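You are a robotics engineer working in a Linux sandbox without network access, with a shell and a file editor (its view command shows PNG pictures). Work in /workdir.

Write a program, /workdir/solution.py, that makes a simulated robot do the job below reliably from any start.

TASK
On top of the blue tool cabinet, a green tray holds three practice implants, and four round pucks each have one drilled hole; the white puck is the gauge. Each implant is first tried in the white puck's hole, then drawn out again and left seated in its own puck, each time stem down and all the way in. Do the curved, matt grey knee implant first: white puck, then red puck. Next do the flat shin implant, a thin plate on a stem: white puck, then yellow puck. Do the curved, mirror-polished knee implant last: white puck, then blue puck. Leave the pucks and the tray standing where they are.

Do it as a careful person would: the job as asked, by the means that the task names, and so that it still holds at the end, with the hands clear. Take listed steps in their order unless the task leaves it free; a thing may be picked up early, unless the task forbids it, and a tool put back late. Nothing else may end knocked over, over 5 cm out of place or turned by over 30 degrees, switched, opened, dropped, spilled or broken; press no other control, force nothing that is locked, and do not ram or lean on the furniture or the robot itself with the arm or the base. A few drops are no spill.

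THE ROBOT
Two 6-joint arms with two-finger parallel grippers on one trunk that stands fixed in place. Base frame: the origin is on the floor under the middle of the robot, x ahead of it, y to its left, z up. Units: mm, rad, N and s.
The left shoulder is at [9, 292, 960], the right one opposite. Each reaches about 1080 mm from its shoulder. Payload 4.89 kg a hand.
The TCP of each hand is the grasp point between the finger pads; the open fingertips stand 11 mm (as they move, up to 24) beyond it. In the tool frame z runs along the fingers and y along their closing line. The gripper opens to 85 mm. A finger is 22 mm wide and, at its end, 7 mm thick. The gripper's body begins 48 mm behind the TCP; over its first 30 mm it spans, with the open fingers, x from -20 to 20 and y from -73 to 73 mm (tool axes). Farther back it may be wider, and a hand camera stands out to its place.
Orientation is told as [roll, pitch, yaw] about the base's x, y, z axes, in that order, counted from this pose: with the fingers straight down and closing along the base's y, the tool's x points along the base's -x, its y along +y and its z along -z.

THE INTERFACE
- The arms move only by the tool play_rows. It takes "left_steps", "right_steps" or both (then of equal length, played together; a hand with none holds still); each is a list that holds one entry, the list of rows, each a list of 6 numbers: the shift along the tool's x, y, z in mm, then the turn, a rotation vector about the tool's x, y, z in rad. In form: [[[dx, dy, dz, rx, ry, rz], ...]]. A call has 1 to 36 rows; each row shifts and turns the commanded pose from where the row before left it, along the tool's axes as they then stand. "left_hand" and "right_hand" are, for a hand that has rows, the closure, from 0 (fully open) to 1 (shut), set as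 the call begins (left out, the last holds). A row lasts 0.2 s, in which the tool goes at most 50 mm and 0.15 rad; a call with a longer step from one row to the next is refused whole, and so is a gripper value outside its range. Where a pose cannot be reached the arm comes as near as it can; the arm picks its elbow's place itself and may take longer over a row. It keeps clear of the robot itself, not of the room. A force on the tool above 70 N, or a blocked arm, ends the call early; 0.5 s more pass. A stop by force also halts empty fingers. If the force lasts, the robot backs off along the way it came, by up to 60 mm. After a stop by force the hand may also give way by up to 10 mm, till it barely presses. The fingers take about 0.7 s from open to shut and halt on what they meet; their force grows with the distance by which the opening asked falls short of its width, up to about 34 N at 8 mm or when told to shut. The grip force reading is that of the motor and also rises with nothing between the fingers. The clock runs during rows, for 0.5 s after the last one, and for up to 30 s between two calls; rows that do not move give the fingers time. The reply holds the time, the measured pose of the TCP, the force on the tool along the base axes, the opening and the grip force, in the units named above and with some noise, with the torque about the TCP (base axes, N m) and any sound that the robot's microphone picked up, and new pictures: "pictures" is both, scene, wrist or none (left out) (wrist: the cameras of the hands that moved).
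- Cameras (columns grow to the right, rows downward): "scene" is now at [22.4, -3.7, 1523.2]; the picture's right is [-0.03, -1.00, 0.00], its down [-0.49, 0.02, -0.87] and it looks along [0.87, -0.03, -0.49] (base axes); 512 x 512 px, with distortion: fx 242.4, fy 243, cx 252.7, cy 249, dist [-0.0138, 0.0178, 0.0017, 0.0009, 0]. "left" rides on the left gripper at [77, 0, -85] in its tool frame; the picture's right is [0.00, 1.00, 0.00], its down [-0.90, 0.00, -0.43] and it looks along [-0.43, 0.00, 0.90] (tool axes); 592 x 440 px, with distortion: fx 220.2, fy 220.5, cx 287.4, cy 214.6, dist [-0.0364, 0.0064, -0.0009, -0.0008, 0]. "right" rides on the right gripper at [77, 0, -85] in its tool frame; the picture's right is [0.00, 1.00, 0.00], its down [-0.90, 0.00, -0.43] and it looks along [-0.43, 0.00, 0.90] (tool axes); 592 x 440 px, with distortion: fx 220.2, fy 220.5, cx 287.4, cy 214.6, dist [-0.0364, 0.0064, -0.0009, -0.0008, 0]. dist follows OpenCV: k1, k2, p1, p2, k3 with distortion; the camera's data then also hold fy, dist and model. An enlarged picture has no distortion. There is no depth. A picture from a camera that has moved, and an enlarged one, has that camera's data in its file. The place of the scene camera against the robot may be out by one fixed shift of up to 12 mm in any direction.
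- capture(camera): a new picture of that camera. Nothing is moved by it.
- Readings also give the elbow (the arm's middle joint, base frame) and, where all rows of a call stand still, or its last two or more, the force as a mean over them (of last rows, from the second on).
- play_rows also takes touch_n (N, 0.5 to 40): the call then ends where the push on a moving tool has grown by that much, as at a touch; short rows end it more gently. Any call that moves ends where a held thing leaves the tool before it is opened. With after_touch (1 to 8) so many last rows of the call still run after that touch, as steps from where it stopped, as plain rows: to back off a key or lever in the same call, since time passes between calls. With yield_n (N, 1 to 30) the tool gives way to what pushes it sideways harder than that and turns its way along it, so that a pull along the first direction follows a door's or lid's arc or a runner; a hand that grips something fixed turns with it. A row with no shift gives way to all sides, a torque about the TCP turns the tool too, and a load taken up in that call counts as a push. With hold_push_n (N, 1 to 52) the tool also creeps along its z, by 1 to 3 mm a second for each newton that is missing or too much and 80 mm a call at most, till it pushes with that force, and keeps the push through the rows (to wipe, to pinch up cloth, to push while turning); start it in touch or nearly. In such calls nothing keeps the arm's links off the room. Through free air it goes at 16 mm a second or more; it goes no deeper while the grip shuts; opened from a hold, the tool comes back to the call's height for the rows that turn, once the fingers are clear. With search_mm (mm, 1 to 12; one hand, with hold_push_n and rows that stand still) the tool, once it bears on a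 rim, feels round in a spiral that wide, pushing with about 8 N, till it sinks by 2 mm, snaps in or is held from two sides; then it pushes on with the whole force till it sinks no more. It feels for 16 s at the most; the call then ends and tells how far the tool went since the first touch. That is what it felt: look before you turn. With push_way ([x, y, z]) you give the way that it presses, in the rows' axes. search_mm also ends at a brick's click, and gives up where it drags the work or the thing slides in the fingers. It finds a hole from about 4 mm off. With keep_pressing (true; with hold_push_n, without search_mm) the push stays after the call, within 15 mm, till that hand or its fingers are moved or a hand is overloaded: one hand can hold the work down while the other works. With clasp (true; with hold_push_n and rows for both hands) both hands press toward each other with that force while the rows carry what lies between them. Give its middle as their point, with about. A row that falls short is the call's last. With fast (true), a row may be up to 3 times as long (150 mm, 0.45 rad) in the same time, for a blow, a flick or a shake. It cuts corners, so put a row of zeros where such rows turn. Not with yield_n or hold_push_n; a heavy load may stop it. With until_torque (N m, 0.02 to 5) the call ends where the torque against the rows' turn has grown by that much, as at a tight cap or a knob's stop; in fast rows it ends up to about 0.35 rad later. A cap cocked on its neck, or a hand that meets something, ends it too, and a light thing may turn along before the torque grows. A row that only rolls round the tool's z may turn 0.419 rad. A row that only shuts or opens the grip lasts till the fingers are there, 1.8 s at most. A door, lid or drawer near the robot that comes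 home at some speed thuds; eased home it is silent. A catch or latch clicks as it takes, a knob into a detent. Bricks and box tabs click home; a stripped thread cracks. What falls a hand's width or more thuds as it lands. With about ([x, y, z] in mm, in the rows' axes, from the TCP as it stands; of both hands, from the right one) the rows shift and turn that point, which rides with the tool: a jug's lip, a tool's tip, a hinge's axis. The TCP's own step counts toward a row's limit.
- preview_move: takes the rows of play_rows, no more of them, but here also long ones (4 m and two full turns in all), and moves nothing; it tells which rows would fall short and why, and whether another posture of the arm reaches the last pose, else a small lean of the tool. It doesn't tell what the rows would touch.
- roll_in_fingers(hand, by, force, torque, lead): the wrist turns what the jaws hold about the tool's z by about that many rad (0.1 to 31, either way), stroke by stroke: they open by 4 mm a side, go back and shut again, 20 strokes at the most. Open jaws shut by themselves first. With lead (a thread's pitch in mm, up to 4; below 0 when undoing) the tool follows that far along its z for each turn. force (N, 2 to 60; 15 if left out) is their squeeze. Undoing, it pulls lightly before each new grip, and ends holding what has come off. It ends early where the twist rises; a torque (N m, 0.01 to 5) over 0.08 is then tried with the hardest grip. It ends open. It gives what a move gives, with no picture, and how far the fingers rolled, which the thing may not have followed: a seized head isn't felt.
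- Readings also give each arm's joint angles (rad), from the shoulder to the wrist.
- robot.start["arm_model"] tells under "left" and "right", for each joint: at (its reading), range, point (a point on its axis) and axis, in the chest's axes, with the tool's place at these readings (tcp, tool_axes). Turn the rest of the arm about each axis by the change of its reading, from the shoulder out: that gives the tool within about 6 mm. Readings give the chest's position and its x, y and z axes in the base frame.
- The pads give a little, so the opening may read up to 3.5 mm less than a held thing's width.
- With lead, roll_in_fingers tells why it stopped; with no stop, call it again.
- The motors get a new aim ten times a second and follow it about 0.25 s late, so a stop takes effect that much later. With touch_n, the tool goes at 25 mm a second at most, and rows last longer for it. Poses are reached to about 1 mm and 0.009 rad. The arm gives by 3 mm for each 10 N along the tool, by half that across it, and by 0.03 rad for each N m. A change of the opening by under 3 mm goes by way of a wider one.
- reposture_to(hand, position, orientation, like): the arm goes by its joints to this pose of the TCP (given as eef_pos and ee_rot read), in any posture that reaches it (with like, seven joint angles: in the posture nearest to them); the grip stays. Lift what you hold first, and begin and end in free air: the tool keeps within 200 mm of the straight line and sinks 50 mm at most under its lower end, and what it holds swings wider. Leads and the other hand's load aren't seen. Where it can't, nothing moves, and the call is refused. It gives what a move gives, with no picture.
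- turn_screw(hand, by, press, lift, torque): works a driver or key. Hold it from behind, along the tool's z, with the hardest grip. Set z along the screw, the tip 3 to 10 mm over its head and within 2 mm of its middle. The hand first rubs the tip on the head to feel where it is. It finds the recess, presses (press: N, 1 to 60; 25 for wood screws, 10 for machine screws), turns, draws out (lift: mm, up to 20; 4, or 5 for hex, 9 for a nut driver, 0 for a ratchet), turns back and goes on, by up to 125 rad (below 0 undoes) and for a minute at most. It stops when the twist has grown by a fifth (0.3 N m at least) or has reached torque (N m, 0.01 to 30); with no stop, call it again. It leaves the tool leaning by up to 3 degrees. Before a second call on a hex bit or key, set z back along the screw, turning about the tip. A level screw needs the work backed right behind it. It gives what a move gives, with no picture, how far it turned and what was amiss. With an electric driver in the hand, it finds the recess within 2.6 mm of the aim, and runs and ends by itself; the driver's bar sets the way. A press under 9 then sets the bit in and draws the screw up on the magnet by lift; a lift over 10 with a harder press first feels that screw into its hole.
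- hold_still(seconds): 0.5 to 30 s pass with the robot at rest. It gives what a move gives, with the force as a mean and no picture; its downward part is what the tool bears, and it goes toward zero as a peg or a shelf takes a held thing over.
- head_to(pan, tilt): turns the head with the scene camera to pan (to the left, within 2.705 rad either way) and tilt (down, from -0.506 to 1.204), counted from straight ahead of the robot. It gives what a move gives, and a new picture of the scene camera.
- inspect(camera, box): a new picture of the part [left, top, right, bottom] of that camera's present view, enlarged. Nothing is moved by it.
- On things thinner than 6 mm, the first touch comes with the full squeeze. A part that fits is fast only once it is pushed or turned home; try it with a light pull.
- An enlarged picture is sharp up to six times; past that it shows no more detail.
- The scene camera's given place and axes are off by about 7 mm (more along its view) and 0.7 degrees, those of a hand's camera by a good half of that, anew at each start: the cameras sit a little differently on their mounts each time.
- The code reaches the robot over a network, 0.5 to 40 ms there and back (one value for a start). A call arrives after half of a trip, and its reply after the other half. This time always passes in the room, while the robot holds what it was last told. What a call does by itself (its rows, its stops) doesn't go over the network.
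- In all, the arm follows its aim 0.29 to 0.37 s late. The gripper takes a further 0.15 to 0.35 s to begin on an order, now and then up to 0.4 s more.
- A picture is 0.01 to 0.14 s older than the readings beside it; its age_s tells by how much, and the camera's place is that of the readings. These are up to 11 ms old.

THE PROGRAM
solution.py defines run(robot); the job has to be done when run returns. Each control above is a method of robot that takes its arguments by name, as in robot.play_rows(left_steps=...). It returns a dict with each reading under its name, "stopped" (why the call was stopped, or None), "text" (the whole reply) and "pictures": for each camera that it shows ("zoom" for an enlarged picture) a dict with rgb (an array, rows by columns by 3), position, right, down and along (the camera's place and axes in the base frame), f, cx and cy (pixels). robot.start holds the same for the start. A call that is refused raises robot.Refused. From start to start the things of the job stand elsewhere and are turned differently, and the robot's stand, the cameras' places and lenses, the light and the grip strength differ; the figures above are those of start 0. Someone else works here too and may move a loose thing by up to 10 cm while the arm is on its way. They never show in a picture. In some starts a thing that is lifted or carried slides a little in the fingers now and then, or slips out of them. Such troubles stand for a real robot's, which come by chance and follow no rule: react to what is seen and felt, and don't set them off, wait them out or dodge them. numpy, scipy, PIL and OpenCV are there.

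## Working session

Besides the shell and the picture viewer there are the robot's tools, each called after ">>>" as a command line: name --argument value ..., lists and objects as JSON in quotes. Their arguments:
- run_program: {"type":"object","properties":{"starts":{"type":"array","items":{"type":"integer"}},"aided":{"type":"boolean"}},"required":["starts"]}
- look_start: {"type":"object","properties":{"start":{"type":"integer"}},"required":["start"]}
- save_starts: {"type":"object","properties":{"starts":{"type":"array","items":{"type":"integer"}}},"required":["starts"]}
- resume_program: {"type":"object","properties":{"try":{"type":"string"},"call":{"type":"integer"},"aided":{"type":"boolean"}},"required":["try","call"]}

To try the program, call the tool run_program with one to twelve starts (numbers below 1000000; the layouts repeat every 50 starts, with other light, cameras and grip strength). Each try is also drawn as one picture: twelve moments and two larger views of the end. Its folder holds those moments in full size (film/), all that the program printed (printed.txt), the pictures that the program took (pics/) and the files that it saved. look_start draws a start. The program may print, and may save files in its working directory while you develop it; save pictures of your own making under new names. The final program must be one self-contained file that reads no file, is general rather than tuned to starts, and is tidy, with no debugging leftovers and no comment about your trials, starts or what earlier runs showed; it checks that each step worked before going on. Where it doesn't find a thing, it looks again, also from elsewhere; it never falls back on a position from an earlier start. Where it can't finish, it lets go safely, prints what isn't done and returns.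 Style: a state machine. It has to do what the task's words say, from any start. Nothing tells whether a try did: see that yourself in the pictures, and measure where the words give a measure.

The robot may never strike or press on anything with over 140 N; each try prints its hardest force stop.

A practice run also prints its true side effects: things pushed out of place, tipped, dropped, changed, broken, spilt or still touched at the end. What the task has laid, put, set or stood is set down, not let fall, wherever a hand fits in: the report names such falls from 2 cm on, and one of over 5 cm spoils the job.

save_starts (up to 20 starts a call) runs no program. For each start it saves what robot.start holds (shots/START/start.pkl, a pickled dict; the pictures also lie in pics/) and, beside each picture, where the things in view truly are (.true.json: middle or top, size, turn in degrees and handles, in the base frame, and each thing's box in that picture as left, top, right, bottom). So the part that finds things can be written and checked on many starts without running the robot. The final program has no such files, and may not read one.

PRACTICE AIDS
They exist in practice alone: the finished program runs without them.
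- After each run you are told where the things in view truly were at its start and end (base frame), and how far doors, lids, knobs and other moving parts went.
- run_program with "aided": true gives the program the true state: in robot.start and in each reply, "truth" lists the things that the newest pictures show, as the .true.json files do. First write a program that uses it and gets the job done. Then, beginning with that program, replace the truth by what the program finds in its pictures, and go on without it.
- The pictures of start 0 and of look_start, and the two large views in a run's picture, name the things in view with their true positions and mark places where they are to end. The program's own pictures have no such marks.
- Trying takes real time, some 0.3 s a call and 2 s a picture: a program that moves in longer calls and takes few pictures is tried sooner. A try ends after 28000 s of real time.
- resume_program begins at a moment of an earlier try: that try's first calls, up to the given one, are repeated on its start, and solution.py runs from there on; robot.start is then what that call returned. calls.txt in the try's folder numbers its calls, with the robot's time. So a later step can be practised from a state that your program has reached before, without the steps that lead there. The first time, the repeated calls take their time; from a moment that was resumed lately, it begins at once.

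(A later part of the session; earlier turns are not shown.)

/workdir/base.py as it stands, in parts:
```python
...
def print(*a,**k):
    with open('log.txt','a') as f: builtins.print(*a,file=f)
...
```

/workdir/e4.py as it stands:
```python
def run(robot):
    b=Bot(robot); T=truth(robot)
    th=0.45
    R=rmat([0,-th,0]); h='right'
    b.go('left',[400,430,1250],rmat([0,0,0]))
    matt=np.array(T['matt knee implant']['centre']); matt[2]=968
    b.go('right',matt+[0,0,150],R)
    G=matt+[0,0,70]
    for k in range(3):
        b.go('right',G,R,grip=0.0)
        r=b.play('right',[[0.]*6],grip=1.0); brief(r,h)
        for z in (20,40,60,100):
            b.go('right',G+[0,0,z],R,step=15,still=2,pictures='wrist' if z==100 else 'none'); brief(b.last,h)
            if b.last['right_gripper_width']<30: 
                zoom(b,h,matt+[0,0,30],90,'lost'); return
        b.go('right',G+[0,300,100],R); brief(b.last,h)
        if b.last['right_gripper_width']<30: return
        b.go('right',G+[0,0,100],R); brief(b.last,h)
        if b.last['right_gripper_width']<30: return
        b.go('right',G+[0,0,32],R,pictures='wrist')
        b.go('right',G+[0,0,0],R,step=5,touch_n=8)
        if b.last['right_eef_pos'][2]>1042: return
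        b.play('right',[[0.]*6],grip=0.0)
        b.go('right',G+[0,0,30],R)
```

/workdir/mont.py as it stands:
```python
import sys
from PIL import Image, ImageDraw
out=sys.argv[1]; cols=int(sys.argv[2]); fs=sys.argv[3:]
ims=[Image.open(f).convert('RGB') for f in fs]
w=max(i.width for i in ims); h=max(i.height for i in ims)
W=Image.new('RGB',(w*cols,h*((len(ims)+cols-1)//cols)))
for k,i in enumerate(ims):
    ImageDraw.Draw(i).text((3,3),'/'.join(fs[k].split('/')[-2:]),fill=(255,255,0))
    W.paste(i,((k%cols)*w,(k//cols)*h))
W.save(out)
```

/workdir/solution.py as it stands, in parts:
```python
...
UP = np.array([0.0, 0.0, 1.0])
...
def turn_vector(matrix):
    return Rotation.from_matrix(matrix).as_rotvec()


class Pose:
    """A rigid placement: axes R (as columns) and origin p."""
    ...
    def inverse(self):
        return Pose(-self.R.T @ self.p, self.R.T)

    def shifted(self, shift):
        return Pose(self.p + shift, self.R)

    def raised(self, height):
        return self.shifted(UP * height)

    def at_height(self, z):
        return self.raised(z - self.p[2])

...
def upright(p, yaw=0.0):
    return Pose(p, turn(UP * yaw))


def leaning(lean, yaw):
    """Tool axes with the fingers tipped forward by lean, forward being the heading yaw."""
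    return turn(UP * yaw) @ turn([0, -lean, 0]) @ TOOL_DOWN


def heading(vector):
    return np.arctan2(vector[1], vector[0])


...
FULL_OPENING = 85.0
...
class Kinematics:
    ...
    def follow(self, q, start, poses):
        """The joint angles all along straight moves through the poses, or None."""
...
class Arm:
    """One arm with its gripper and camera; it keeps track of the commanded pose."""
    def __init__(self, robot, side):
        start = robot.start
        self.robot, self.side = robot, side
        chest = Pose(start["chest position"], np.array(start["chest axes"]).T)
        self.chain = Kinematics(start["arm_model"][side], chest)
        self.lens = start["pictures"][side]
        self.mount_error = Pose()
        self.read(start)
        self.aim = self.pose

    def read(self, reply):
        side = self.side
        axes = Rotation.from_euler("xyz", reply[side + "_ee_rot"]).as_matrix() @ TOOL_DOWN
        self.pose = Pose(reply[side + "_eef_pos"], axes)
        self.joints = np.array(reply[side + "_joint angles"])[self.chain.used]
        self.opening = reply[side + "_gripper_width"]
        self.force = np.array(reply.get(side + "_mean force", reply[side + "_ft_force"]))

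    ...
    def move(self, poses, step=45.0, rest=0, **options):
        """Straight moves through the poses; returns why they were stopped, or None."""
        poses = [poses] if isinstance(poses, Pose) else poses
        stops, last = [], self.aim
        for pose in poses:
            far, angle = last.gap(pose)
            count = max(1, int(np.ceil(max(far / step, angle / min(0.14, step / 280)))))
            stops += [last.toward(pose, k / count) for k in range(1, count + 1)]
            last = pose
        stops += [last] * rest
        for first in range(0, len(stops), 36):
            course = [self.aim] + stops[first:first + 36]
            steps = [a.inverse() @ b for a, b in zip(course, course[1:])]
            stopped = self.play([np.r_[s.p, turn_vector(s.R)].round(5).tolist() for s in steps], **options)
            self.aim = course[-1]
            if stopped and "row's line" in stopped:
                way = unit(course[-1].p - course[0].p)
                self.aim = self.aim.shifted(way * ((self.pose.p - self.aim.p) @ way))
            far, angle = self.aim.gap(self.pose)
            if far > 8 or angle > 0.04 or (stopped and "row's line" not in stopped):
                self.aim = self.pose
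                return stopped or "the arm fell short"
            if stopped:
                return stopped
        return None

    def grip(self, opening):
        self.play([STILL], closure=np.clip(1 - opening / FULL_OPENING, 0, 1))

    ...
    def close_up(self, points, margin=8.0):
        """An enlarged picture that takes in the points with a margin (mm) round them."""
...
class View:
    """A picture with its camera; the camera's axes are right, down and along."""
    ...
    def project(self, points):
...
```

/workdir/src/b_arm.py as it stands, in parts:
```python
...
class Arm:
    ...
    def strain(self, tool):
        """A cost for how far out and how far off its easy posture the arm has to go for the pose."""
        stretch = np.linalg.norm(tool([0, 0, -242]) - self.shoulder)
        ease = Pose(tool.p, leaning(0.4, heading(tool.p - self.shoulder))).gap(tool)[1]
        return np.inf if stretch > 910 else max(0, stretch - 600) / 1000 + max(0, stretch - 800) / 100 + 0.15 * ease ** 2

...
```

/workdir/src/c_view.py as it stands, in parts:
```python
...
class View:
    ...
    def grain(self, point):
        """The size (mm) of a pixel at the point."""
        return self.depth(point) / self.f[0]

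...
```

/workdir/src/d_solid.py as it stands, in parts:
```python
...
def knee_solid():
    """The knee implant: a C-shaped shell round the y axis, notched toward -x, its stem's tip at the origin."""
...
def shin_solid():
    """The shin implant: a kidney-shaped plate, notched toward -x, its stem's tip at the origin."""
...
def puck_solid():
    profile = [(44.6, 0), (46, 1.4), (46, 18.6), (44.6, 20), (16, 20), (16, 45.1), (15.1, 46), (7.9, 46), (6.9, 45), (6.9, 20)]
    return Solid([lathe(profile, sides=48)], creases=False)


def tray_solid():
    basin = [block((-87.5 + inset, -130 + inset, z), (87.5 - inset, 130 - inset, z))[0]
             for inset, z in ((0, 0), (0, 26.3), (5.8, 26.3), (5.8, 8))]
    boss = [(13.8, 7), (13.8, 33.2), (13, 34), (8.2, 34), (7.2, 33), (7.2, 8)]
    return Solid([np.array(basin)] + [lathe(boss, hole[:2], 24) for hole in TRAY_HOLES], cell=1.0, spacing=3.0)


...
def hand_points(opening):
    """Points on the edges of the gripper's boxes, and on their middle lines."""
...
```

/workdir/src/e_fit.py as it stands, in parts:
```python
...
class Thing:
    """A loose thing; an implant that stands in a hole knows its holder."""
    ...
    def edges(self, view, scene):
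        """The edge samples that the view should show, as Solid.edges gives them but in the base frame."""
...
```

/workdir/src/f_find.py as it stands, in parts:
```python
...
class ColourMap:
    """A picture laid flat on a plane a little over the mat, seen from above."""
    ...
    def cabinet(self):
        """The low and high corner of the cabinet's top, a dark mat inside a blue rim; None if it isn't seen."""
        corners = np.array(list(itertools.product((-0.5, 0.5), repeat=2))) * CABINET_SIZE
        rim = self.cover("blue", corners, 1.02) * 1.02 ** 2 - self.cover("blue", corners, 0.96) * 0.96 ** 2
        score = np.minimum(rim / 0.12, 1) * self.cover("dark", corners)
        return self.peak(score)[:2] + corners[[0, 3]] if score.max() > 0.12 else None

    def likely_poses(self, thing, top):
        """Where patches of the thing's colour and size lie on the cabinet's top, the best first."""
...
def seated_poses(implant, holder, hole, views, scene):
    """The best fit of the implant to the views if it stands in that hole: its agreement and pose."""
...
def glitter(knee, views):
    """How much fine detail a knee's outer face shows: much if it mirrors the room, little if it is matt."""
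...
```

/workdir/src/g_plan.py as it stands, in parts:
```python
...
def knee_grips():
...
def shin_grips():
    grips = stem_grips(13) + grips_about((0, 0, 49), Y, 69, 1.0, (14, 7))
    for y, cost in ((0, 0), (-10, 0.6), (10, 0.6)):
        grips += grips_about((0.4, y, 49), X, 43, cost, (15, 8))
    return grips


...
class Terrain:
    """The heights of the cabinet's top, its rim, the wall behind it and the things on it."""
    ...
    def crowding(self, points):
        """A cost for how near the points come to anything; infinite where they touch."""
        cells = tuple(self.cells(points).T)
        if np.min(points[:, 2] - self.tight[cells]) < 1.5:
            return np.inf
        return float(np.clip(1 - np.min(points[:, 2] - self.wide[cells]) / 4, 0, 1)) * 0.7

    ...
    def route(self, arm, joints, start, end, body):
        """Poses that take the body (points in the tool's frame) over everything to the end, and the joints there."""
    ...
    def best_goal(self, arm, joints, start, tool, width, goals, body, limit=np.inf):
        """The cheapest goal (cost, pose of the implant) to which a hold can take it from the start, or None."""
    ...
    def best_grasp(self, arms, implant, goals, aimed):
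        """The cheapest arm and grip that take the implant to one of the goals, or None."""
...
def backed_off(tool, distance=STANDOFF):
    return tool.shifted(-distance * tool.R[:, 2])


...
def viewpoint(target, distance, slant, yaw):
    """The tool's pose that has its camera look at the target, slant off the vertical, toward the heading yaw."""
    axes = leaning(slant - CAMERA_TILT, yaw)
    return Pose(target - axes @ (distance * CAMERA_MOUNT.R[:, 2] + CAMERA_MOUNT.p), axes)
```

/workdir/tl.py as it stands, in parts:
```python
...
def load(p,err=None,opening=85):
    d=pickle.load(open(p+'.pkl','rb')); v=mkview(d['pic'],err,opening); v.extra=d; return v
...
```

```bash
cd /workdir && cat > src/h_job.py <<'EOF'


# ---------------------------------------------------------------- the job

STEPS = [("matt knee", "white"), ("matt knee", "red"), ("shin", "white"), ("shin", "yellow"),
         ("polished knee", "white"), ("polished knee", "blue")]
FLAT_SLACK = (10, 10, 0.4, 0.002, 0.002, 0.1)
SEATED_SLACK = (2, 2, 1.0, 0.03, 0.03, 0.15)
HELD_SLACK = (4, 0.6, 4, 0.02, 0.15, 0.03)
WIDE, NARROW = (7, 5, 3, 2, 1.2, 0.7, 0.4), (2, 1.3, 0.8, 0.5, 0.4, 0.3)
SURE, LIKELY = 0.55, 0.42


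class Dropped(Exception):
    """The implant has left the fingers."""


class Hindered(Exception):
    """A step did not work out; it may be tried again after a fresh look."""


class Job:
    """The state machine: each state is a method that returns the next one."""

    def __init__(self, robot):
        self.robot = robot
        self.arms = [Arm(robot, side) for side in ("left", "right")]
        puck, knee, grips = puck_solid(), knee_solid(), knee_grips()
        self.tray = Thing("tray", tray_solid(), "green", TRAY_HOLES)
        self.pucks = {colour: Thing(colour + " puck", puck, colour, PUCK_HOLES) for colour in ("white", "red", "yellow", "blue")}
        self.holders = [self.tray, *self.pucks.values()]
        self.implants = {"matt knee": Thing("matt knee", knee, grips=grips),
                         "shin": Thing("shin", shin_solid(), grips=shin_grips()),
                         "polished knee": Thing("polished knee", knee, grips=grips)}
        self.things = self.holders + list(self.implants.values())
        self.level, self.top, self.scene_error = CABINET_HEIGHT, None, np.zeros(3)
        self.steps, self.setbacks = list(STEPS), 0
        self.arm, self.grip, self.hold, self.goal = self.arms[1], None, None, None

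    @property
    def implant(self):
        return self.implants[self.steps[0][0]]

    @property
    def puck(self):
        return self.pucks[self.steps[0][1]]

    def run(self):
        state = self.survey
        while state:
            log("==", state.__name__, self.steps[:1], self.arm.side)  #D
            try:
                state = state()
            except (Dropped, Hindered, self.robot.Refused) as trouble:
                print(f"{state.__name__}: {trouble}")
                log("!!", state.__name__, trouble)  #D
                state = self.after(trouble)

    def after(self, trouble):
        return None

    # ---- moving

    def terrain(self, without=None):
        return Terrain(self.top, self.level, [thing for thing in self.things if thing.pose and thing is not without])

    def body(self):
        """Points of the working hand and of what it holds, in the tool's frame."""
        hand = hand_points(round(self.arm.opening))
        return np.vstack([hand, self.hold(self.implant.solid.skin[::5])]) if self.hold else hand

    def go(self, poses, **options):
        """Moves the working arm and returns whether a touch that was asked for ended the move."""
        stopped = self.arm.move(poses, **options)
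        if stopped: log("   stopped:", stopped[:150], self.arm.force)  #D
        if self.hold:
            self.implant.pose = self.arm.pose @ self.hold
            if self.arm.opening < self.grip.width - 8 or "left the tool" in (stopped or ""):
                self.hold = None
                raise Dropped(f"the {self.implant.name} has left the fingers")
        if stopped and "row's line" not in stopped:
            raise Hindered(stopped)
        return bool(stopped)

    def travel(self, end):
        """Takes the working arm over everything to the pose; False if it can't get there."""
        arm, terrain = self.arm, self.terrain(self.implant if self.hold else None)
        way = terrain.route(arm, arm.joints, arm.aim, end, self.body())
        if way:
            arm.parked = False
            self.go(way[0], step=30 if self.hold else 45, rest=1)
        return bool(way)

    def park(self, arm):
        if not arm.parked:
            rest = Pose([330, np.sign(arm.shoulder[1]) * 470, self.level + 330], leaning(0, 0))
            high = arm.aim.at_height(max(arm.aim.p[2], self.level + 200))
            easy = Pose((high.p + rest.p) / 2, leaning(0.2, heading(high.p - arm.shoulder)))
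            direct = arm.chain.follow(arm.joints, arm.pose, [high, rest])
            arm.move([high, rest] if direct else [high, easy, rest])
            arm.parked = True

    def use(self, arm):
        """Makes the arm the working one, with the other out of its way."""
        self.park(self.arms[1 - self.arms.index(arm)])
        self.arm = arm

    def nearest_arm(self, place):
        return min(self.arms, key=lambda arm: np.linalg.norm(place - arm.shoulder) + 60 * arm.parked)

    def view_from(self, target, distance, slant, swing):
        """Brings the camera to look at the target from about that side; False if no such place is free."""
        terrain, outward = self.terrain(self.implant if self.hold else None), heading(target - self.arm.shoulder)
        for farther, share, steeper in itertools.product((0, 50, 100), (1, 0.5, 0), (0, 0.3, 0.6)):
            pose = viewpoint(target, distance + farther, min(slant + steeper, 1.1), outward + share * swing)
            if self.arm.strain(pose) < 1.5 and terrain.crowding(pose.raised(-20)(self.body())) == 0 and self.travel(pose):
                return True
        return False

    # ---- looking

    def scene_view(self):
        picture = self.robot.head_to(pan=0.0, tilt=0.65)["pictures"]["scene"]
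        return View(picture, pose=View(picture).told.shifted(-self.scene_error))

    def place(self, holder, pose):
        """Notes where a tray or puck stands, and with it the implants in its holes."""
        for implant in self.implants.values():
            if implant.holder is holder:
                implant.pose = pose @ holder.pose.inverse() @ implant.pose
        holder.pose = pose

    def refit(self, holder, views, starts, reaches=WIDE):
        """Fits a tray or puck from each start in turn till the views bear one out."""
        trial = Thing(holder.name, holder.solid)
        scene = [thing for thing in self.things if thing is not holder]
        for trial.pose in starts:
            slack = FLAT_SLACK if holder is self.tray else FLAT_SLACK[:5] + (0.001,)
            agreement = trial.fit(views, scene, slack, reaches)
            log("   refit", holder.name, trial.pose.p.round(2), round(agreement, 2)); show(holder.name, views, [trial], scene)  #D
            if agreement > (SURE if views[0].grain(trial.middle) < 1 else LIKELY):
                self.place(holder, trial.pose)
                return True
        return False

    def spot(self, holder, view):
        return self.refit(holder, [view], ColourMap(view, self.level).likely_poses(holder, self.top))

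    def sight(self, holder):
        """Finds a tray or puck exactly with the working hand's camera, looking round if it isn't where it was."""
        def close():
            return self.refit(holder, [self.arm.close_up(holder.surface, 12)], [holder.pose.at_height(self.level)])

        if close() or (self.spot(holder, self.arm.picture()) and close()):
            return
        for distance, slant, swing in ((300, 0.5, 0), (300, 0.7, 0.8), (300, 0.7, -0.8)):
            if self.view_from(holder.middle, distance, slant, swing) and self.spot(holder, self.arm.picture()) and close():
                return
        raise Hindered(f"the {holder.name} is not in sight")

    def sight_held(self):
        """Measures how the implant sits in the fingers, and returns the picture."""
        arm, implant = self.arm, self.implant
        view = arm.close_up(np.vstack([implant.surface, implant.pose.p]), 12)
        implant.pose = arm.pose @ self.hold
        agreement = implant.fit([view], self.things, HELD_SLACK, (4, 3) + NARROW, arm.pose)
        change = (arm.pose.inverse() @ implant.pose); log("   held", round(agreement, 2), "tip in tool", change.p.round(2), "moved", (change.p - self.hold.p).round(2), turn_vector(change.R @ self.hold.R.T).round(3), "w", arm.opening); show("held", [view], [implant], self.things)  #D
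        self.hold = arm.pose.inverse() @ implant.pose
        return view

    def sight_seated(self):
        """Whether the working hand's camera sees the implant where it should be; its pose is refined."""
        implant, before = self.implant, self.implant.pose
        view = self.arm.close_up(implant.surface, 12)
        agreement = implant.fit([view], self.things, SEATED_SLACK, (3,) + NARROW, Pose(before.p))
        log("   seated", round(agreement, 2), implant.pose.p.round(2), "moved", (implant.pose.p - before.p).round(2), turn_vector(implant.pose.R @ before.R.T).round(3)); show("seated", [view], [implant], self.things)  #D
        if agreement < LIKELY:
            implant.pose = before
        return agreement >= LIKELY

    # ---- states

    def survey(self):
        """Finds the cabinet's top, the tray and the pucks roughly, from the head."""
        for arm in self.arms:
            self.park(arm)
        view = self.scene_view()
        self.top = ColourMap(view, self.level).cabinet()
        if self.top is None:
            raise Hindered("the cabinet is not in sight")
        missing = [holder.name for holder in self.holders if not self.spot(holder, view)]
        if missing:
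            raise Hindered("not in sight: " + ", ".join(missing))
        return self.calibrate

    def calibrate(self):
        """Finds how each hand's camera sits on its mount, from several views of the gauge puck."""
        gauge = self.pucks["white"]
        for arm in self.arms:
            if arm.calibrated:
                continue
            self.use(arm)
            rough, views = gauge.pose, []
            for distance, slant, swing in ((270, 0.5, 0), (170, 0.9, -0.9), (170, 0.1, 0), (190, 0.9, 0.9)):
                if self.view_from(gauge.middle, distance, slant, swing):
                    if not views and not self.spot(gauge, arm.picture()):
                        raise Hindered("the white puck is not in sight")
                    views.append(arm.close_up(gauge.surface, 16))
            gauge.fit(views, self.things, (15, 15, 10, 0.001, 0.001, 0.001), (7, 5, 4) + WIDE[2:] + NARROW[3:], arm=arm)
            log("   calib", arm.side, gauge.pose.p.round(2), arm.mount_error.p.round(2), np.degrees(turn_vector(arm.mount_error.R)).round(2), [round(gauge.agreement([v], self.things), 2) for v in views]); show("calib", views, [gauge], self.things)  #D
            if len(views) < 3 or min(gauge.agreement([view], self.things) for view in views) < SURE:
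                arm.mount_error = Pose()
                raise Hindered("the views of the white puck disagree")
            arm.calibrated, arm.level = True, gauge.pose.p[2]
            if not self.scene_error.any():
                self.level, self.scene_error = gauge.pose.p[2], rough.p - gauge.pose.p
                self.top = self.top - self.scene_error[:2]
                for holder in self.holders:
                    holder.pose = holder.pose if holder is gauge else holder.pose.shifted(-self.scene_error)
        return self.identify

    def identify(self):
        """Tells the three implants in the tray apart: by shape, and the two knees by their gloss."""
        tray, views = self.tray, []
        self.use(self.nearest_arm(tray.middle))
        for slant, swing in ((0.5, -0.4), (0.1, 0.3)):
            if self.view_from(tray.middle, 310, slant, swing):
                if not views:
                    self.sight(tray)
                views.append(self.arm.close_up(np.vstack([tray.surface, tray.surface + 50 * UP]), 0))
        if not views or not self.refit(tray, views, [tray.pose]):
            raise Hindered("the tray is not in sight")
        holes, found = list(tray.holes), []
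        for implant, count in ((self.implants["matt knee"], 2), (self.implants["shin"], 1)):
            fits = sorted(((*seated_poses(implant, tray, hole, views, self.holders), hole) for hole in holes), key=lambda f: -f[0])
            log("   ident", implant.name, [(round(f[0], 2), f[2][:2]) for f in fits])  #D
            for agreement, pose, hole in fits[:count]:
                if agreement < LIKELY:
                    raise Hindered("an implant is not seen in the tray")
                holes.remove(hole)
                found.append(pose)
        matt, shin, polished = self.implants.values()
        matt.pose, polished.pose, shin.pose = found
        log("   glitter", glitter(matt, views), glitter(polished, views))  #D
        if glitter(matt, views) > glitter(polished, views):
            matt.pose, polished.pose = polished.pose, matt.pose
        matt.holder = shin.holder = polished.holder = tray
        log("   ", [(t.name, t.pose.p.round(1)) for t in self.things]); show("ident", views, self.things, self.things)  #D
        return self.plan

    def seats(self):
        return [(0.0, upright(self.puck.pose(self.puck.holes[0]), yaw)) for yaw in np.arange(36) * np.pi / 18]

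    def plan(self):
        """Chooses the arm and the grip for the next step."""
        if not self.steps:
            return self.finish
        found = self.terrain(self.implant).best_grasp(self.arms, self.implant, self.seats(), True)
        if not found:
            raise Hindered(f"no grip takes the {self.implant.name} to the {self.puck.name}")
        arm, self.grip = found
        log("   plan", arm.side, self.grip.tool.p.round(1), self.grip.tool.R[:, 2].round(2), self.grip.width, self.grip.gape, self.grip.cost)  #D
        self.use(arm)
        return self.approach

    def approach(self):
        """Brings the open hand before the implant and looks whether that is still there."""
        self.arm.grip(self.grip.gape)
        if not self.travel(backed_off(self.implant.pose @ self.grip.tool)):
            raise Hindered(f"the {self.implant.name} is out of reach")
        if not self.sight_seated():
            raise Hindered(f"the {self.implant.name} is not where it was")
        return self.grasp

    def grasp(self):
        arm, implant = self.arm, self.implant
        tool = implant.pose @ self.grip.tool
        if self.go([backed_off(tool, 40), tool], step=5, rest=1, touch_n=6):
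            self.go(backed_off(tool))
            raise Hindered(f"the hand met something on its way to the {implant.name}")
        log("   at grasp err", (arm.pose.p - tool.p).round(2), turn_vector(arm.pose.R @ tool.R.T).round(3))  #D
        arm.grip(0)
        log("   gripped", arm.opening, arm.force)  #D
        if abs(arm.opening - self.grip.width) > 5:
            arm.grip(self.grip.gape)
            self.go(backed_off(tool))
            raise Hindered(f"the fingers did not close on the {implant.name} as planned")
        self.hold = arm.pose.inverse() @ implant.pose
        self.hold.p[1] = self.grip.tool.inverse().p[1]
        return self.lift

    def lift(self):
        self.go(self.arm.aim.raised(HOLE_DEPTH + 12), step=8, rest=1)
        self.implant.holder = None
        log("   lifted", self.arm.opening, self.arm.force)  #D
        self.sight_held()
        return self.carry

    def choose_goal(self, goals):
        arm = self.arm
        found = self.terrain(self.implant).best_goal(arm, arm.joints, arm.aim, self.hold.inverse(), self.grip.width, goals, self.body())
        self.goal = found and found[1]
        return self.goal

    def tool_at(self, height):
        """The tool's pose that has the implant that far over its goal."""
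        return self.goal.raised(height) @ self.hold.inverse()

    def carry(self):
        """Takes the implant over the puck's hole and looks whether the puck is still there."""
        if not self.choose_goal(self.seats()) or not self.travel(self.tool_at(HOLE_DEPTH + 36)):
            raise Hindered(f"the {self.puck.name} is out of reach")
        self.sight(self.puck)
        hole = self.puck.pose(self.puck.holes[0])
        if np.linalg.norm(hole - self.goal.p) > 20:
            return self.carry
        self.goal.p = hole
        self.sight_held()
        return self.align

    def steer(self, height):
        """Brings the stem's tip to that height right over the hole, making up for the joints' slack."""
        arm = self.arm
        for _ in range(5):
            miss = self.goal.raised(height).p - self.implant.pose.p
            log("   steer", miss.round(2))  #D
            if np.linalg.norm(miss[:2]) < 0.3 and abs(miss[2]) < 1:
                break
            self.go(arm.aim.shifted(miss * 0.8), rest=1)

    def align(self):
        """Hovers with the tip just over the rim and measures tip and hole in one picture."""
        arm, implant, puck = self.arm, self.implant, self.puck
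        if self.go(self.tool_at(HOLE_DEPTH + 4), step=5, rest=1, touch_n=5):
            raise Hindered(f"the {implant.name} met something over the {puck.name}")
        view = arm.close_up(np.vstack([implant.surface, puck.surface]), 2)
        if not self.refit(puck, [view], [puck.pose], NARROW):
            raise Hindered(f"the {puck.name} is not where it was")
        agreement = implant.fit([view], self.things, HELD_SLACK, NARROW, arm.pose)
        change = (arm.pose.inverse() @ implant.pose); log("   held", round(agreement, 2), "tip in tool", change.p.round(2), "moved", (change.p - self.hold.p).round(2), turn_vector(change.R @ self.hold.R.T).round(3), "w", arm.opening); show("held", [view], [implant], self.things)  #D
        self.hold = arm.pose.inverse() @ implant.pose
        self.goal.p = puck.pose(puck.holes[0])
        self.steer(HOLE_DEPTH + 2)
        return self.insert

    def insert(self):
        """Lowers the stem into the hole, slowly at the rim and at the floor, till it touches."""
        arm, implant = self.arm, self.implant
        height = implant.pose.p[2] - self.goal.p[2]
        levels = np.r_[height - 1:HOLE_DEPTH - 4:-1, HOLE_DEPTH - 6:3:-3, 3:-5:-1]
        touched = self.go([arm.aim.raised(level - height) for level in levels], touch_n=3)
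        miss = implant.pose.p - self.goal.p
        log("   inserted", touched, miss.round(2), arm.force, turn_vector(implant.pose.R @ self.goal.R.T).round(3))  #D
        if miss[2] < 3:
            return self.release
        show("stuck", [arm.close_up(implant.pose.p[None], 30)], [implant, self.puck], self.things)  #D
        self.go(arm.aim.raised(HOLE_DEPTH + 5 - miss[2]), step=5)
        self.setbacks += 1
        return self.align if self.setbacks < 12 else None

    def release(self):
        """Lets go, draws back and looks whether the implant stands all the way in."""
        arm, implant, puck = self.arm, self.implant, self.puck
        arm.grip(min(self.grip.width + 16, FULL_OPENING))
        self.hold, implant.holder = None, puck
        self.go(backed_off(arm.aim), step=15, rest=1)
        if not self.sight_seated() or np.linalg.norm(implant.pose.p - self.goal.p) > 3:
            raise Hindered(f"the {implant.name} is not seen seated in the {puck.name}")
        print(f"The {implant.name} is seated in the {puck.name}.")
        self.steps.pop(0)
        return self.plan

    def finish(self):
        for arm in self.arms:
            self.park(arm)
        return None


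def run(robot):
    Job(robot).run()
EOF
cat > dev.py <<'EOF'


import pickle, builtins, time as _time, traceback, os
_T0=_time.process_time(); _N=[0]; _REC=[]; _NOW=[0]
np.set_printoptions(precision=3,suppress=True,linewidth=200,legacy='1.25')
def log(*a):
    with open('log.txt','a') as f: builtins.print(*a,*( ['  [call %d t %.0f cpu %.0f]'%(len(_REC),_NOW[0],_time.process_time()-_T0)] if a[0] in('==','!!') else []),file=f)
def show(name,views,things,scene):
    for v in views:
        im=(255*(v.rgb/255)**.75).astype(np.uint8)
        for t in things:
            if t.pose:
                for x,y in v.project(t.edges(v,scene)[0]): cv2.circle(im,(int(x*16),int(y*16)),9,(255,0,0),-1,cv2.LINE_AA,4)
        _N[0]+=1; n='v%03d_%s.jpg'%(_N[0],name.replace(' ','_')); cv2.imwrite(n,im[...,::-1])
        with open('log.txt','rb+') as f: f.seek(-1,2); f.write((' <%d>\n'%_N[0]).encode())
def _pack(r):
    r=dict(r); r['pictures']={k:dict(p,rgb=cv2.imencode('.png',p['rgb'])[1]) for k,p in (r.get('pictures') or {}).items()}; return r
class _Rec:
    def __init__(s,robot): s._r=robot; s.start=robot.start; s.Refused=robot.Refused
    def __getattr__(s,n):
        def call(**k):
            try: r=getattr(s._r,n)(**k)
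            except s.Refused as e: _REC.append((n,k,str(e))); raise
            _REC.append((n,k,_pack(r))); _NOW[0]=r.get('time',_NOW[0]); return r
        return call
_run=run
def run(robot):
    log('start')
    try: _run(_Rec(robot))
    except Exception: log('CRASH',traceback.format_exc()); print('CRASH')
    finally:
        log('==','end')
        if not os.environ.get('REPLAY'): pickle.dump((_pack(robot.start),_REC),open('rec.pkl','wb'))
EOF
cat > build.sh <<'EOF'
#!/bin/bash
cd /workdir
if [ "$1" = final ]; then cat src/*.py | grep -v '  #D$' > solution.py; else cat src/*.py dev.py $1 > solution.py; fi
python -c "import ast;ast.parse(open('/workdir/solution.py').read())" && wc -l solution.py
EOF
cat > replay.py <<'EOF'
# python replay.py RUNDIR [extra.py]: replays recorded replies through the present src, in /tmp/replay
import sys,pickle,os,cv2,glob,shutil
def unpack(r):
    r=dict(r); r['pictures']={k:dict(p,rgb=cv2.imdecode(p['rgb'],1)) for k,p in r['pictures'].items()}; return r
class End(BaseException): pass
class Robot:
    class Refused(Exception): pass
    def __init__(s,d): st,s.rec=pickle.load(open(d+'/rec.pkl','rb')); s.start=unpack(st); s.i=0
    def __getattr__(s,n):
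        def call(**k):
            if s.i>=len(s.rec) or s.rec[s.i][0]!=n: print('replay ends at',s.i,n); raise End()
            r=s.rec[s.i][2]; s.i+=1
            if isinstance(r,str): raise s.Refused(r)
            return unpack(r)
        return call
if __name__=='__main__':
    d=os.path.abspath(sys.argv[1]); extra=[os.path.abspath(f) for f in sys.argv[2:]]
    shutil.rmtree('/tmp/replay',ignore_errors=True); os.makedirs('/tmp/replay'); os.chdir('/tmp/replay'); os.environ['REPLAY']='1'
    for f in sorted(glob.glob('/workdir/src/*.py'))+['/workdir/dev.py']+extra: exec(compile(open(f).read(),f,'exec'))
    try: run(Robot(d))
    except End: pass
EOF
chmod +x build.sh; ./build.sh
```

```text
1256 solution.py
```

>>> run_program --starts '[1]'

```text
start 1: the program ran to its end; ended at 321 s after 240 calls; force stops 0; side effects: polished is still touched; picture: runs/010_start1/film.png
truly, at the start (base frame, mm): matt knee implant middle [593.0, -285.0, 1007.0], turned 90.0 degrees; white puck socket top [533.0, 46.0, 980.0], turned -146.0 degrees; red puck socket top [808.0, -251.0, 980.0], turned -151.0 degrees; flat shin implant middle [679.0, -200.0, 994.0], turned 90.0 degrees; yellow puck socket top [823.0, -70.0, 980.0], turned -7.0 degrees; polished knee implant middle [593.0, -115.0, 1007.0], turned 90.0 degrees; blue puck socket top [747.0, 118.0, 980.0], turned 29.0 degrees; socket tray middle [635.0, -200.0, 977.0], turned 90.0 degrees; carrier puck middle [533.0, 46.0, 983.0], turned -146.0 degrees; carrier puck middle [808.0, -251.0, 983.0], turned -151.0 degrees; top tool cabinet drawer middle [560.0, -50.0, 863.0], slid to 0.0 (shut 0.0, open 375.0); carrier puck middle [747.0, 118.0, 983.0], turned 29.0 degrees
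truly, at the end (base frame, mm): matt knee implant middle [809.0, -251.0, 1019.0], turned 120.0 degrees; white puck socket top [533.0, 44.0, 980.0], turned -146.0 degrees; red puck socket top [808.0, -251.0, 980.0], turned -151.0 degrees; flat shin implant middle [823.0, -72.0, 1006.0], turned 21.0 degrees; yellow puck socket top [823.0, -70.0, 980.0], turned -7.0 degrees; polished knee implant middle [748.0, 118.0, 1049.0], turned 119.0 degrees; blue puck socket top [747.0, 118.0, 980.0], turned 29.0 degrees; carrier puck middle [747.0, 118.0, 983.0], turned 29.0 degrees; carrier puck middle [823.0, -70.0, 983.0], turned -7.0 degrees; carrier puck middle [533.0, 44.0, 983.0], turned -146.0 degrees; top tool cabinet drawer middle [560.0, -50.0, 863.0], slid to 0.0 (shut 0.0, open 375.0); socket tray middle [635.0, -200.0, 977.0], turned 90.0 degrees; carrier puck middle [808.0, -251.0, 983.0], turned -151.0 degrees; second tool cabinet drawer middle [560.0, -50.0, 755.0], slid to 0.0 (shut 0.0, open 375.0)
truly, parts that move: top tool cabinet drawer slides from 0 (shut) to 375 (open) mm: 0 at the start, 0 to 0 on the way, 0 at the end; second tool cabinet drawer slides from 0 (shut) to 375 (open) mm: 0 at the start, 0 to 0 on the way, 0 at the end; third tool cabinet drawer slides from 0 (shut) to 375 (open) mm: 0 at the start, 0 to 0 on the way, 0 at the end; socket switch turns from -7 (shut) to 7 (open) degrees: -7 at the start, -7 to -7 on the way, -7 at the end; second socket switch turns from -7 (shut) to 7 (open) degrees: 7 at the start, 7 to 7 on the way, 7 at the end
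The matt knee is seated in the white puck.
The matt knee is seated in the red puck.
The shin is seated in the white puck.
The shin is seated in the yellow puck.
The polished knee is seated in the white puck.
```

```bash
cd /workdir && cut -c1-170 runs/010_start1/log.txt | grep -v '^== \(approach\|grasp\|lift\|carry\|release\)' | head -150
```

```text
start
== survey [('matt knee', 'white')] right   [call 0 t 0 cpu 3]
   refit tray [ 634.77 -195.04  960.35] 0.68 <1>
   refit white puck [531.44  50.26 959.94] 0.82 <2>
   refit red puck [ 807.47 -246.02  959.89] 0.74 <3>
   refit yellow puck [818.   -64.34 959.9 ] 0.8 <4>
   refit blue puck [742.87 121.75 959.91] 0.77 <5>
== calibrate [('matt knee', 'white')] right   [call 3 t 9 cpu 5]
   refit white puck [530.81  43.92 961.15] 0.51 <6>
   calib left [533.96  46.86 960.08] [ 2.71 -1.37  7.58] [-0.1   0.4  -0.05] [0.85, 0.87, 0.84, 0.87] <7> <8> <9> <10>
   refit white puck [530.77  41.01 959.46] 0.8 <11>
   calib right [533.59  45.61 960.6 ] [ 3.18  5.01 -0.38] [-0.   -0.44  0.15] [0.86, 0.87, 0.86, 0.86] <12> <13> <14> <15>
== identify [('matt knee', 'white')] right   [call 22 t 41 cpu 8]
   refit tray [ 635.42 -200.29  960.26] 0.62 <16>
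   refit tray [ 635.55 -200.55  960.29] 0.64 <17> <18>
   ident matt knee [(0.7, (-42.5, -85)), (0.5, (-42.5, 85)), (0.24, (42.5, 0)), (0.23, (42.5, 85)), (0.23, (42.5, -85)), (0.14, (-42.5, 0))]
   ident shin [(0.75, (42.5, 0)), (0.24, (42.5, 85)), (0.23, (42.5, -85)), (0.12, (-42.5, 0))]
   glitter 0.01026704 0.06425463
    [('tray', array([ 635.5, -200.6,  960.3])), ('white puck', array([533.6,  45.6, 960.6])), ('red puck', array([ 810. , -249.4,  960. ])), ('yellow puck', array([820.5,
== plan [('matt knee', 'white')] right   [call 27 t 49 cpu 16]
   plan right [ 0.6  0.  71.3] [ 0.43  0.   -0.9 ] 60 84 0.0
   seated 0.73 [ 593.08 -285.26  968.24] moved [-0.19  1.13  0.48] [ 0.006 -0.001 -0.   ] <21>
   at grasp err [ 0.9  -0.43  0.33] [0.001 0.004 0.001]
   gripped 60.1 [-0.02 -0.28 -0.04]
   lifted 60.1 [-0.7 -0.3 -3.8]
   held 0.74 tip in tool [31.97 -0.17 63.65] moved [-0.65 -0.17 -0.3 ] [ 0.001 -0.013  0.001] w 60.1 <22>
   refit white puck [533.45  45.26 960.38] 0.85 <23>
   held 0.7 tip in tool [32.78 -0.41 63.25] moved [ 0.81 -0.24 -0.4 ] [0.001 0.009 0.003] w 60.1 <24>
== align [('matt knee', 'white')] right   [call 37 t 74 cpu 19]
   refit white puck [533.57  45.34 960.47] 0.86 <25>
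   held 0.75 tip in tool [32.07 -0.57 63.66] moved [-0.72 -0.16  0.41] [ 0.002 -0.009 -0.002] w 60.1 <26>
   steer [-1.99 -0.17 -1.66]
   steer [-0.19 -0.17 -0.86]
== insert [('matt knee', 'white')] right   [call 40 t 78 cpu 19]
   stopped: stopped in row 19 (right hand): the force on the tool changed by as much as was asked; the commanded pose now lies on the row's line, as far along as  [ 0.6  
   inserted True [0.29 0.07 0.26] [ 0.6  0.3 -2. ] [ 0.001 -0.009 -0.004]
   seated 0.84 [533.37  45.07 980.49] moved [-0.48 -0.37 -0.25] [-0.007  0.013 -0.   ] <27>
== plan [('matt knee', 'red')] right   [call 44 t 85 cpu 19]
   plan right [ 0.6  0.  71.3] [ 0.43  0.   -0.9 ] 60 84 0.0
   seated 0.84 [533.14  44.98 980.58] moved [-0.23 -0.09  0.1 ] [-0.001  0.002 -0.001] <28>
   at grasp err [ 1.24 -0.5  -0.02] [ 0.004 -0.002  0.005]
   gripped 59.8 [ 0.03 -0.02  0.27]
   lifted 59.8 [ 0.1  0.2 -2.6]
   held 0.74 tip in tool [32.1  -0.01 64.27] moved [-0.39 -0.01  0.53] [-0.003 -0.007  0.007] w 59.8 <29>
   refit red puck [ 808.67 -251.63  960.31] 0.89 <30>
   held 0.76 tip in tool [35.44  0.42 63.21] moved [ 3.33  0.42 -1.06] [0.001 0.06  0.001] w 59.8 <31>
== align [('matt knee', 'red')] right   [call 54 t 101 cpu 22]
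   refit red puck [ 808.52 -251.48  960.44] 0.85 <32>
   held 0.73 tip in tool [35.5   0.22 63.35] moved [ 0.06 -0.2   0.15] [-0.    -0.001 -0.003] w 59.8 <33>
   steer [-1.42  0.49 -1.45]
   steer [ 0.08  0.29 -0.25]
== insert [('matt knee', 'red')] right   [call 57 t 105 cpu 22]
   stopped: stopped in row 6 (right hand): the force on the tool changed by as much as was asked; the commanded pose now lies on the row's line, as far along as t [-0.3 -
   inserted True [ 0.13 -0.05 25.35] [-0.3 -1.2 -1.8] [-0.001  0.005  0.002] <34>
== align [('matt knee', 'red')] right   [call 60 t 108 cpu 22]
   refit red puck [ 808.62 -251.4   960.42] 0.84 <35>
   held 0.73 tip in tool [35.28  0.31 63.52] moved [-0.22  0.09  0.17] [-0.001  0.    -0.001] w 59.8 <36>
   steer [-1.62 -0.05 -1.72]
   steer [ 0.38 -0.25 -0.92]
   steer [-0.02 -0.35  0.18]
   steer [-0.22  0.65 -0.22]
   steer [ 0.48  0.55 -0.12]
== insert [('matt knee', 'red')] right   [call 67 t 115 cpu 23]
   stopped: stopped in row 6 (right hand): the force on the tool changed by as much as was asked; the commanded pose now lies on the row's line, as far along as t [-0.3 -
   inserted True [-0.07  0.58 25.22] [-0.3 -1.1 -2. ] [-0.     0.005  0.003] <37>
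== align [('matt knee', 'red')] right   [call 70 t 117 cpu 23]
   refit red puck [ 808.37 -251.36  960.63] 0.84 <38>
   held 0.74 tip in tool [35.66  0.41 62.88] moved [ 0.38  0.1  -0.64] [-0.001  0.001  0.001] w 59.8 <39>
   steer [-1.06  0.24 -1.59]
   steer [ 0.14  0.24 -0.49]
== insert [('matt knee', 'red')] right   [call 73 t 120 cpu 23]
   stopped: stopped in row 6 (right hand): the force on the tool changed by as much as was asked; the commanded pose now lies on the row's line, as far along as t [ 0.9 -
   inserted True [ 0.14 -0.21 25.59] [ 0.9 -0.2 -2. ] [-0.001  0.006  0.002] <40>
== align [('matt knee', 'red')] right   [call 76 t 122 cpu 23]
   refit red puck [ 808.6  -251.48  960.69] 0.85 <41>
   held 0.75 tip in tool [35.28  0.01 63.17] moved [-0.38 -0.4   0.29] [ 0.002 -0.003 -0.001] w 59.8 <42>
   steer [-1.45 -0.27 -2.46]
   steer [ 0.25  0.53 -0.36]
   steer [-0.15  0.43  0.64]
   steer [-0.15 -0.57  0.54]
   steer [ 0.35  0.23 -0.36]
== insert [('matt knee', 'red')] right   [call 83 t 129 cpu 23]
   stopped: stopped in row 7 (right hand): the force on the tool changed by as much as was asked; the commanded pose now lies on the row's line, as far along as t [-0.7 -
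   inserted True [ 0.02 -0.2  25.36] [-0.7 -1.  -2.4] [-0.002  0.003  0.002] <43>
== align [('matt knee', 'red')] right   [call 86 t 132 cpu 23]
   refit red puck [ 808.44 -251.5   960.38] 0.85 <44>
   held 0.77 tip in tool [33.78  0.17 63.69] moved [-1.5   0.16  0.51] [-0.    -0.035  0.001] w 59.8 <45>
   steer [-2.68 -0.31 -2.73]
   steer [-0.68 -0.21  0.07]
   steer [ 0.12 -0.31  0.27]
   steer [-0.18  0.69  0.17]
   steer [ 0.42 -0.41 -0.03]
== insert [('matt knee', 'red')] right   [call 93 t 138 cpu 24]
   stopped: stopped in row 6 (right hand): the force on the tool changed by as much as was asked; the commanded pose now lies on the row's line, as far along as t [ 0.4  
   inserted True [ 0.18 -0.29 25.63] [ 0.4  0.3 -2.1] [ 0.018 -0.029  0.001] <46>
== align [('matt knee', 'red')] right   [call 96 t 141 cpu 24]
   refit red puck [ 808.5  -251.56  960.57] 0.84 <47>
   held 0.79 tip in tool [31.81 -0.13 64.03] moved [-1.97 -0.29  0.35] [ 0.003 -0.028  0.003] w 59.8 <48>
   steer [-2.1  -0.49 -2.13]
   steer [-1.5  -0.49 -0.33]
   steer [ 0.1   0.31 -0.33]
   steer [-0.2   0.11  0.57]
== insert [('matt knee', 'red')] right   [call 101 t 146 cpu 24]
   stopped: stopped in row 18 (right hand): the force on the tool changed by as much as was asked; the commanded pose now lies on the row's line, as far along as  [-0.3 -
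   inserted True [1.2  0.39 0.43] [-0.3 -0.2 -1.9] [ 0.011 -0.025 -0.001]
   seated 0.77 [ 808.91 -251.23  980.3 ] moved [-0.79 -0.11 -0.7 ] [-0.017  0.027 -0.001] <49>
== plan [('shin', 'white')] right   [call 105 t 153 cpu 24]
   plan right [ 0.4 -3.  55.2] [-0.    0.43 -0.9 ] 43 67 0
   seated 0.76 [ 678.19 -199.82  968.13] moved [0.01 0.45 0.22] [-0.005 -0.002 -0.019] <50>
   at grasp err [ 1.83 -0.53 -0.28] [ 0.003  0.    -0.001]
   gripped 42.4 [-0.11 -0.1   0.07]
   lifted 42.4 [ 0.  -0.4 -0.6]
   held 0.64 tip in tool [19.87  1.69 50.84] moved [-0.94  1.29 -0.17] [-0.01  -0.007  0.015] w 42.4 <51>
   refit white puck [533.84  45.62 960.62] 0.85 <52>
   held 0.65 tip in tool [19.6   1.71 50.66] moved [-0.27  0.02 -0.18] [ 0.    -0.     0.001] w 42.4 <53>
== align [('shin', 'white')] right   [call 115 t 170 cpu 27]
   refit white puck [533.69  45.36 960.58] 0.86 <54>
   held 0.63 tip in tool [20.09  1.95 50.65] moved [ 0.5   0.24 -0.01] [-0.002  0.001  0.   ] w 42.4 <55>
   steer [-2.2  -0.73 -1.32]
   steer [-0.4   0.17  0.58]
   steer [-0.4  -0.83 -0.22]
   steer [-0.3   0.17 -0.12]
   steer [-0.3   0.17 -0.12]
== insert [('shin', 'white')] right   [call 122 t 178 cpu 27]
   stopped: stopped in row 19 (right hand): the force on the tool changed by as much as was asked; the commanded pose now lies on the row's line, as far along as  [-0.1  
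   inserted True [ 0.05 -0.07  0.32] [-0.1  0.1  1.3] [-0.002  0.002  0.003]
   seated 0.78 [533.5   44.88 980.53] moved [-0.21 -0.44 -0.37] [0.001 0.002 0.023] <56>
== plan [('shin', 'yellow')] right   [call 126 t 185 cpu 27]
   plan right [ 0.4 -3.  55.2] [-0.    0.43 -0.9 ] 43 67 0
   seated 0.78 [533.8   44.84 980.21] moved [ 0.3  -0.04 -0.32] [ 0.002 -0.002  0.001] <57>
   at grasp err [ 3.05  0.93 -0.06] [-0.005 -0.002 -0.004]
   gripped 42.3 [ 0.19 -0.02  0.21]
   lifted 42.3 [-0.7  0.7  0. ]
   held 0.65 tip in tool [22.09  2.6  50.24] moved [-1.13  2.2   0.06] [-0.03  -0.006  0.009] w 42.3 <58>
   refit yellow puck [823.46 -70.34 960.45] 0.89 <59>
   held 0.69 tip in tool [21.43  2.97 50.47] moved [-0.67  0.37  0.23] [-0.004 -0.001 -0.003] w 42.3 <60>
== align [('shin', 'yellow')] right   [call 136 t 200 cpu 29]
   refit yellow puck [823.42 -70.51 960.36] 0.87 <61>
   held 0.63 tip in tool [22.16  2.75 50.39] moved [ 0.73 -0.21 -0.08] [ 0.002  0.003 -0.003] w 42.3 <62>
   steer [-1.87  1.   -1.14]
   steer [-0.77 -0.    0.16]
   steer [-0.57 -0.1  -0.34]
   steer [ 0.13 -0.1  -0.14]
== insert [('shin', 'yellow')] right   [call 141 t 206 cpu 29]
   stopped: stopped in row 20 (right hand): the force on the tool changed by as much as was asked; the commanded pose now lies on the row's line, as far along as  [ 0.  -
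   inserted True [0.37 0.14 0.14] [ 0.  -0.3  0.4] [-0.006  0.    -0.002]
   seated 0.74 [823.12 -70.58 980.3 ] moved [-0.67 -0.24 -0.21] [0.01  0.001 0.017] <63>
== plan [('polished knee', 'white')] right   [call 145 t 214 cpu 29]
   plan right [ 0.6  0.  71.3] [ 0.43  0.   -0.9 ] 60 84 0.0
   seated 0.77 [ 593.55 -115.22  967.33] moved [0.33 0.45 0.01] [ 0.018  0.014 -0.036] <64>
```

```bash
cd /workdir && grep -n -A200 "== plan \[('polished knee', 'white" runs/010_start1/log.txt | grep 'held\|inserted\|seated\|== plan' | cut -c1-150; cd runs/010_start1; python ../../mont.py ../../pics/a.png 3 v029* v031* v033* v034* v055* v072*
```

```text
168:== plan [('polished knee', 'white')] right   [call 145 t 214 cpu 29]
171-   seated 0.77 [ 593.55 -115.22  967.33] moved [0.33 0.45 0.01] [ 0.018  0.014 -0.036] <64>
177-   held 0.74 tip in tool [34.37 -0.17 61.64] moved [ 0.11 -0.17 -1.35] [-0.     0.004 -0.005] w 60.2 <65>
180-   held 0.72 tip in tool [33.76 -0.78 62.8 ] moved [-0.61 -0.6   1.16] [-0.    -0.007 -0.   ] w 60.2 <67>
183-   held 0.74 tip in tool [33.77 -0.56 63.12] moved [0.01 0.21 0.31] [ 0.002 -0.001  0.005] w 60.2 <69>
191-   inserted True [ 0.35 -0.15 -0.89] [-0.5  0.  -2.1] [-0.005  0.001 -0.01 ]
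193-   seated 0.8 [533.21  43.78 979.39] moved [-0.82 -0.75 -0.12] [-0.01   0.022  0.008] <70>
194-== plan [('polished knee', 'blue')] right   [call 166 t 246 cpu 34]
197-   seated 0.77 [533.85  44.17 979.9 ] moved [0.64 0.38 0.51] [ 0.005 -0.009  0.003] <71>
203-   held 0.71 tip in tool [44.01  0.25 56.1 ] moved [-0.17  0.25 -1.  ] [0.005 0.009 0.013] w 60.1 <72>
206-   held 0.65 tip in tool [46.81  0.53 54.72] moved [ 2.81  0.29 -1.39] [0.001 0.046 0.007] w 60.1 <74>
209-   held 0.69 tip in tool [47.59  0.37 54.05] moved [ 0.78 -0.17 -0.67] [-0.004  0.012 -0.006] w 60.1 <76>
215-   inserted True [ 0.49  0.2  25.99] [-0.6  0.5 -2.4] [-0.015  0.014  0.004] <77>
218-   held 0.69 tip in tool [47.23  0.33 54.27] moved [-0.36 -0.03  0.22] [ 0.001 -0.001  0.001] w 60.1 <79>
226-   inserted True [ 0.14 -0.37 25.8 ] [-0.3 -0.4 -2.1] [-0.004  0.003 -0.004] <80>
229-   held 0.69 tip in tool [47.42  0.73 54.27] moved [0.19 0.4  0.01] [-0.002 -0.001  0.002] w 60.1 <82>
237-   inserted True [-0.2   0.18 25.76] [-0.7  0.3 -2.9] [-0.002  0.005 -0.006] <83>
240-   held 0.69 tip in tool [47.18  0.46 54.19] moved [-0.24 -0.27 -0.08] [ 0.    -0.001 -0.001] w 60.1 <85>
248-   inserted True [ 0.19  0.02 26.06] [-0.1 -0.6 -1.5] [-0.003  0.002 -0.004] <86>
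251-   held 0.69 tip in tool [47.22  0.42 53.97] moved [ 0.04 -0.04 -0.22] [-0.001  0.002 -0.002] w 60.1 <88>
259-   inserted True [ 0.34  0.36 26.17] [ 0.3 -0.4 -2.3] [-0.003  0.003 -0.002] <89>
262-   held 0.68 tip in tool [47.25  0.68 54.14] moved [0.03 0.26 0.17] [-0.001 -0.002  0.003] w 60.1 <91>
268-   inserted True [-0.02 -0.56 26.14] [-0.3  0.2 -1.7] [-0.001  0.005 -0.005] <92>
271-   held 0.7 tip in tool [47.23  0.66 54.3 ] moved [-0.03 -0.02  0.15] [ 0.001  0.    -0.   ] w 60.1 <94>
279-   inserted True [-0.04 -0.1  25.86] [ 1.  -0.5 -2.4] [-0.     0.003 -0.004] <95>
```

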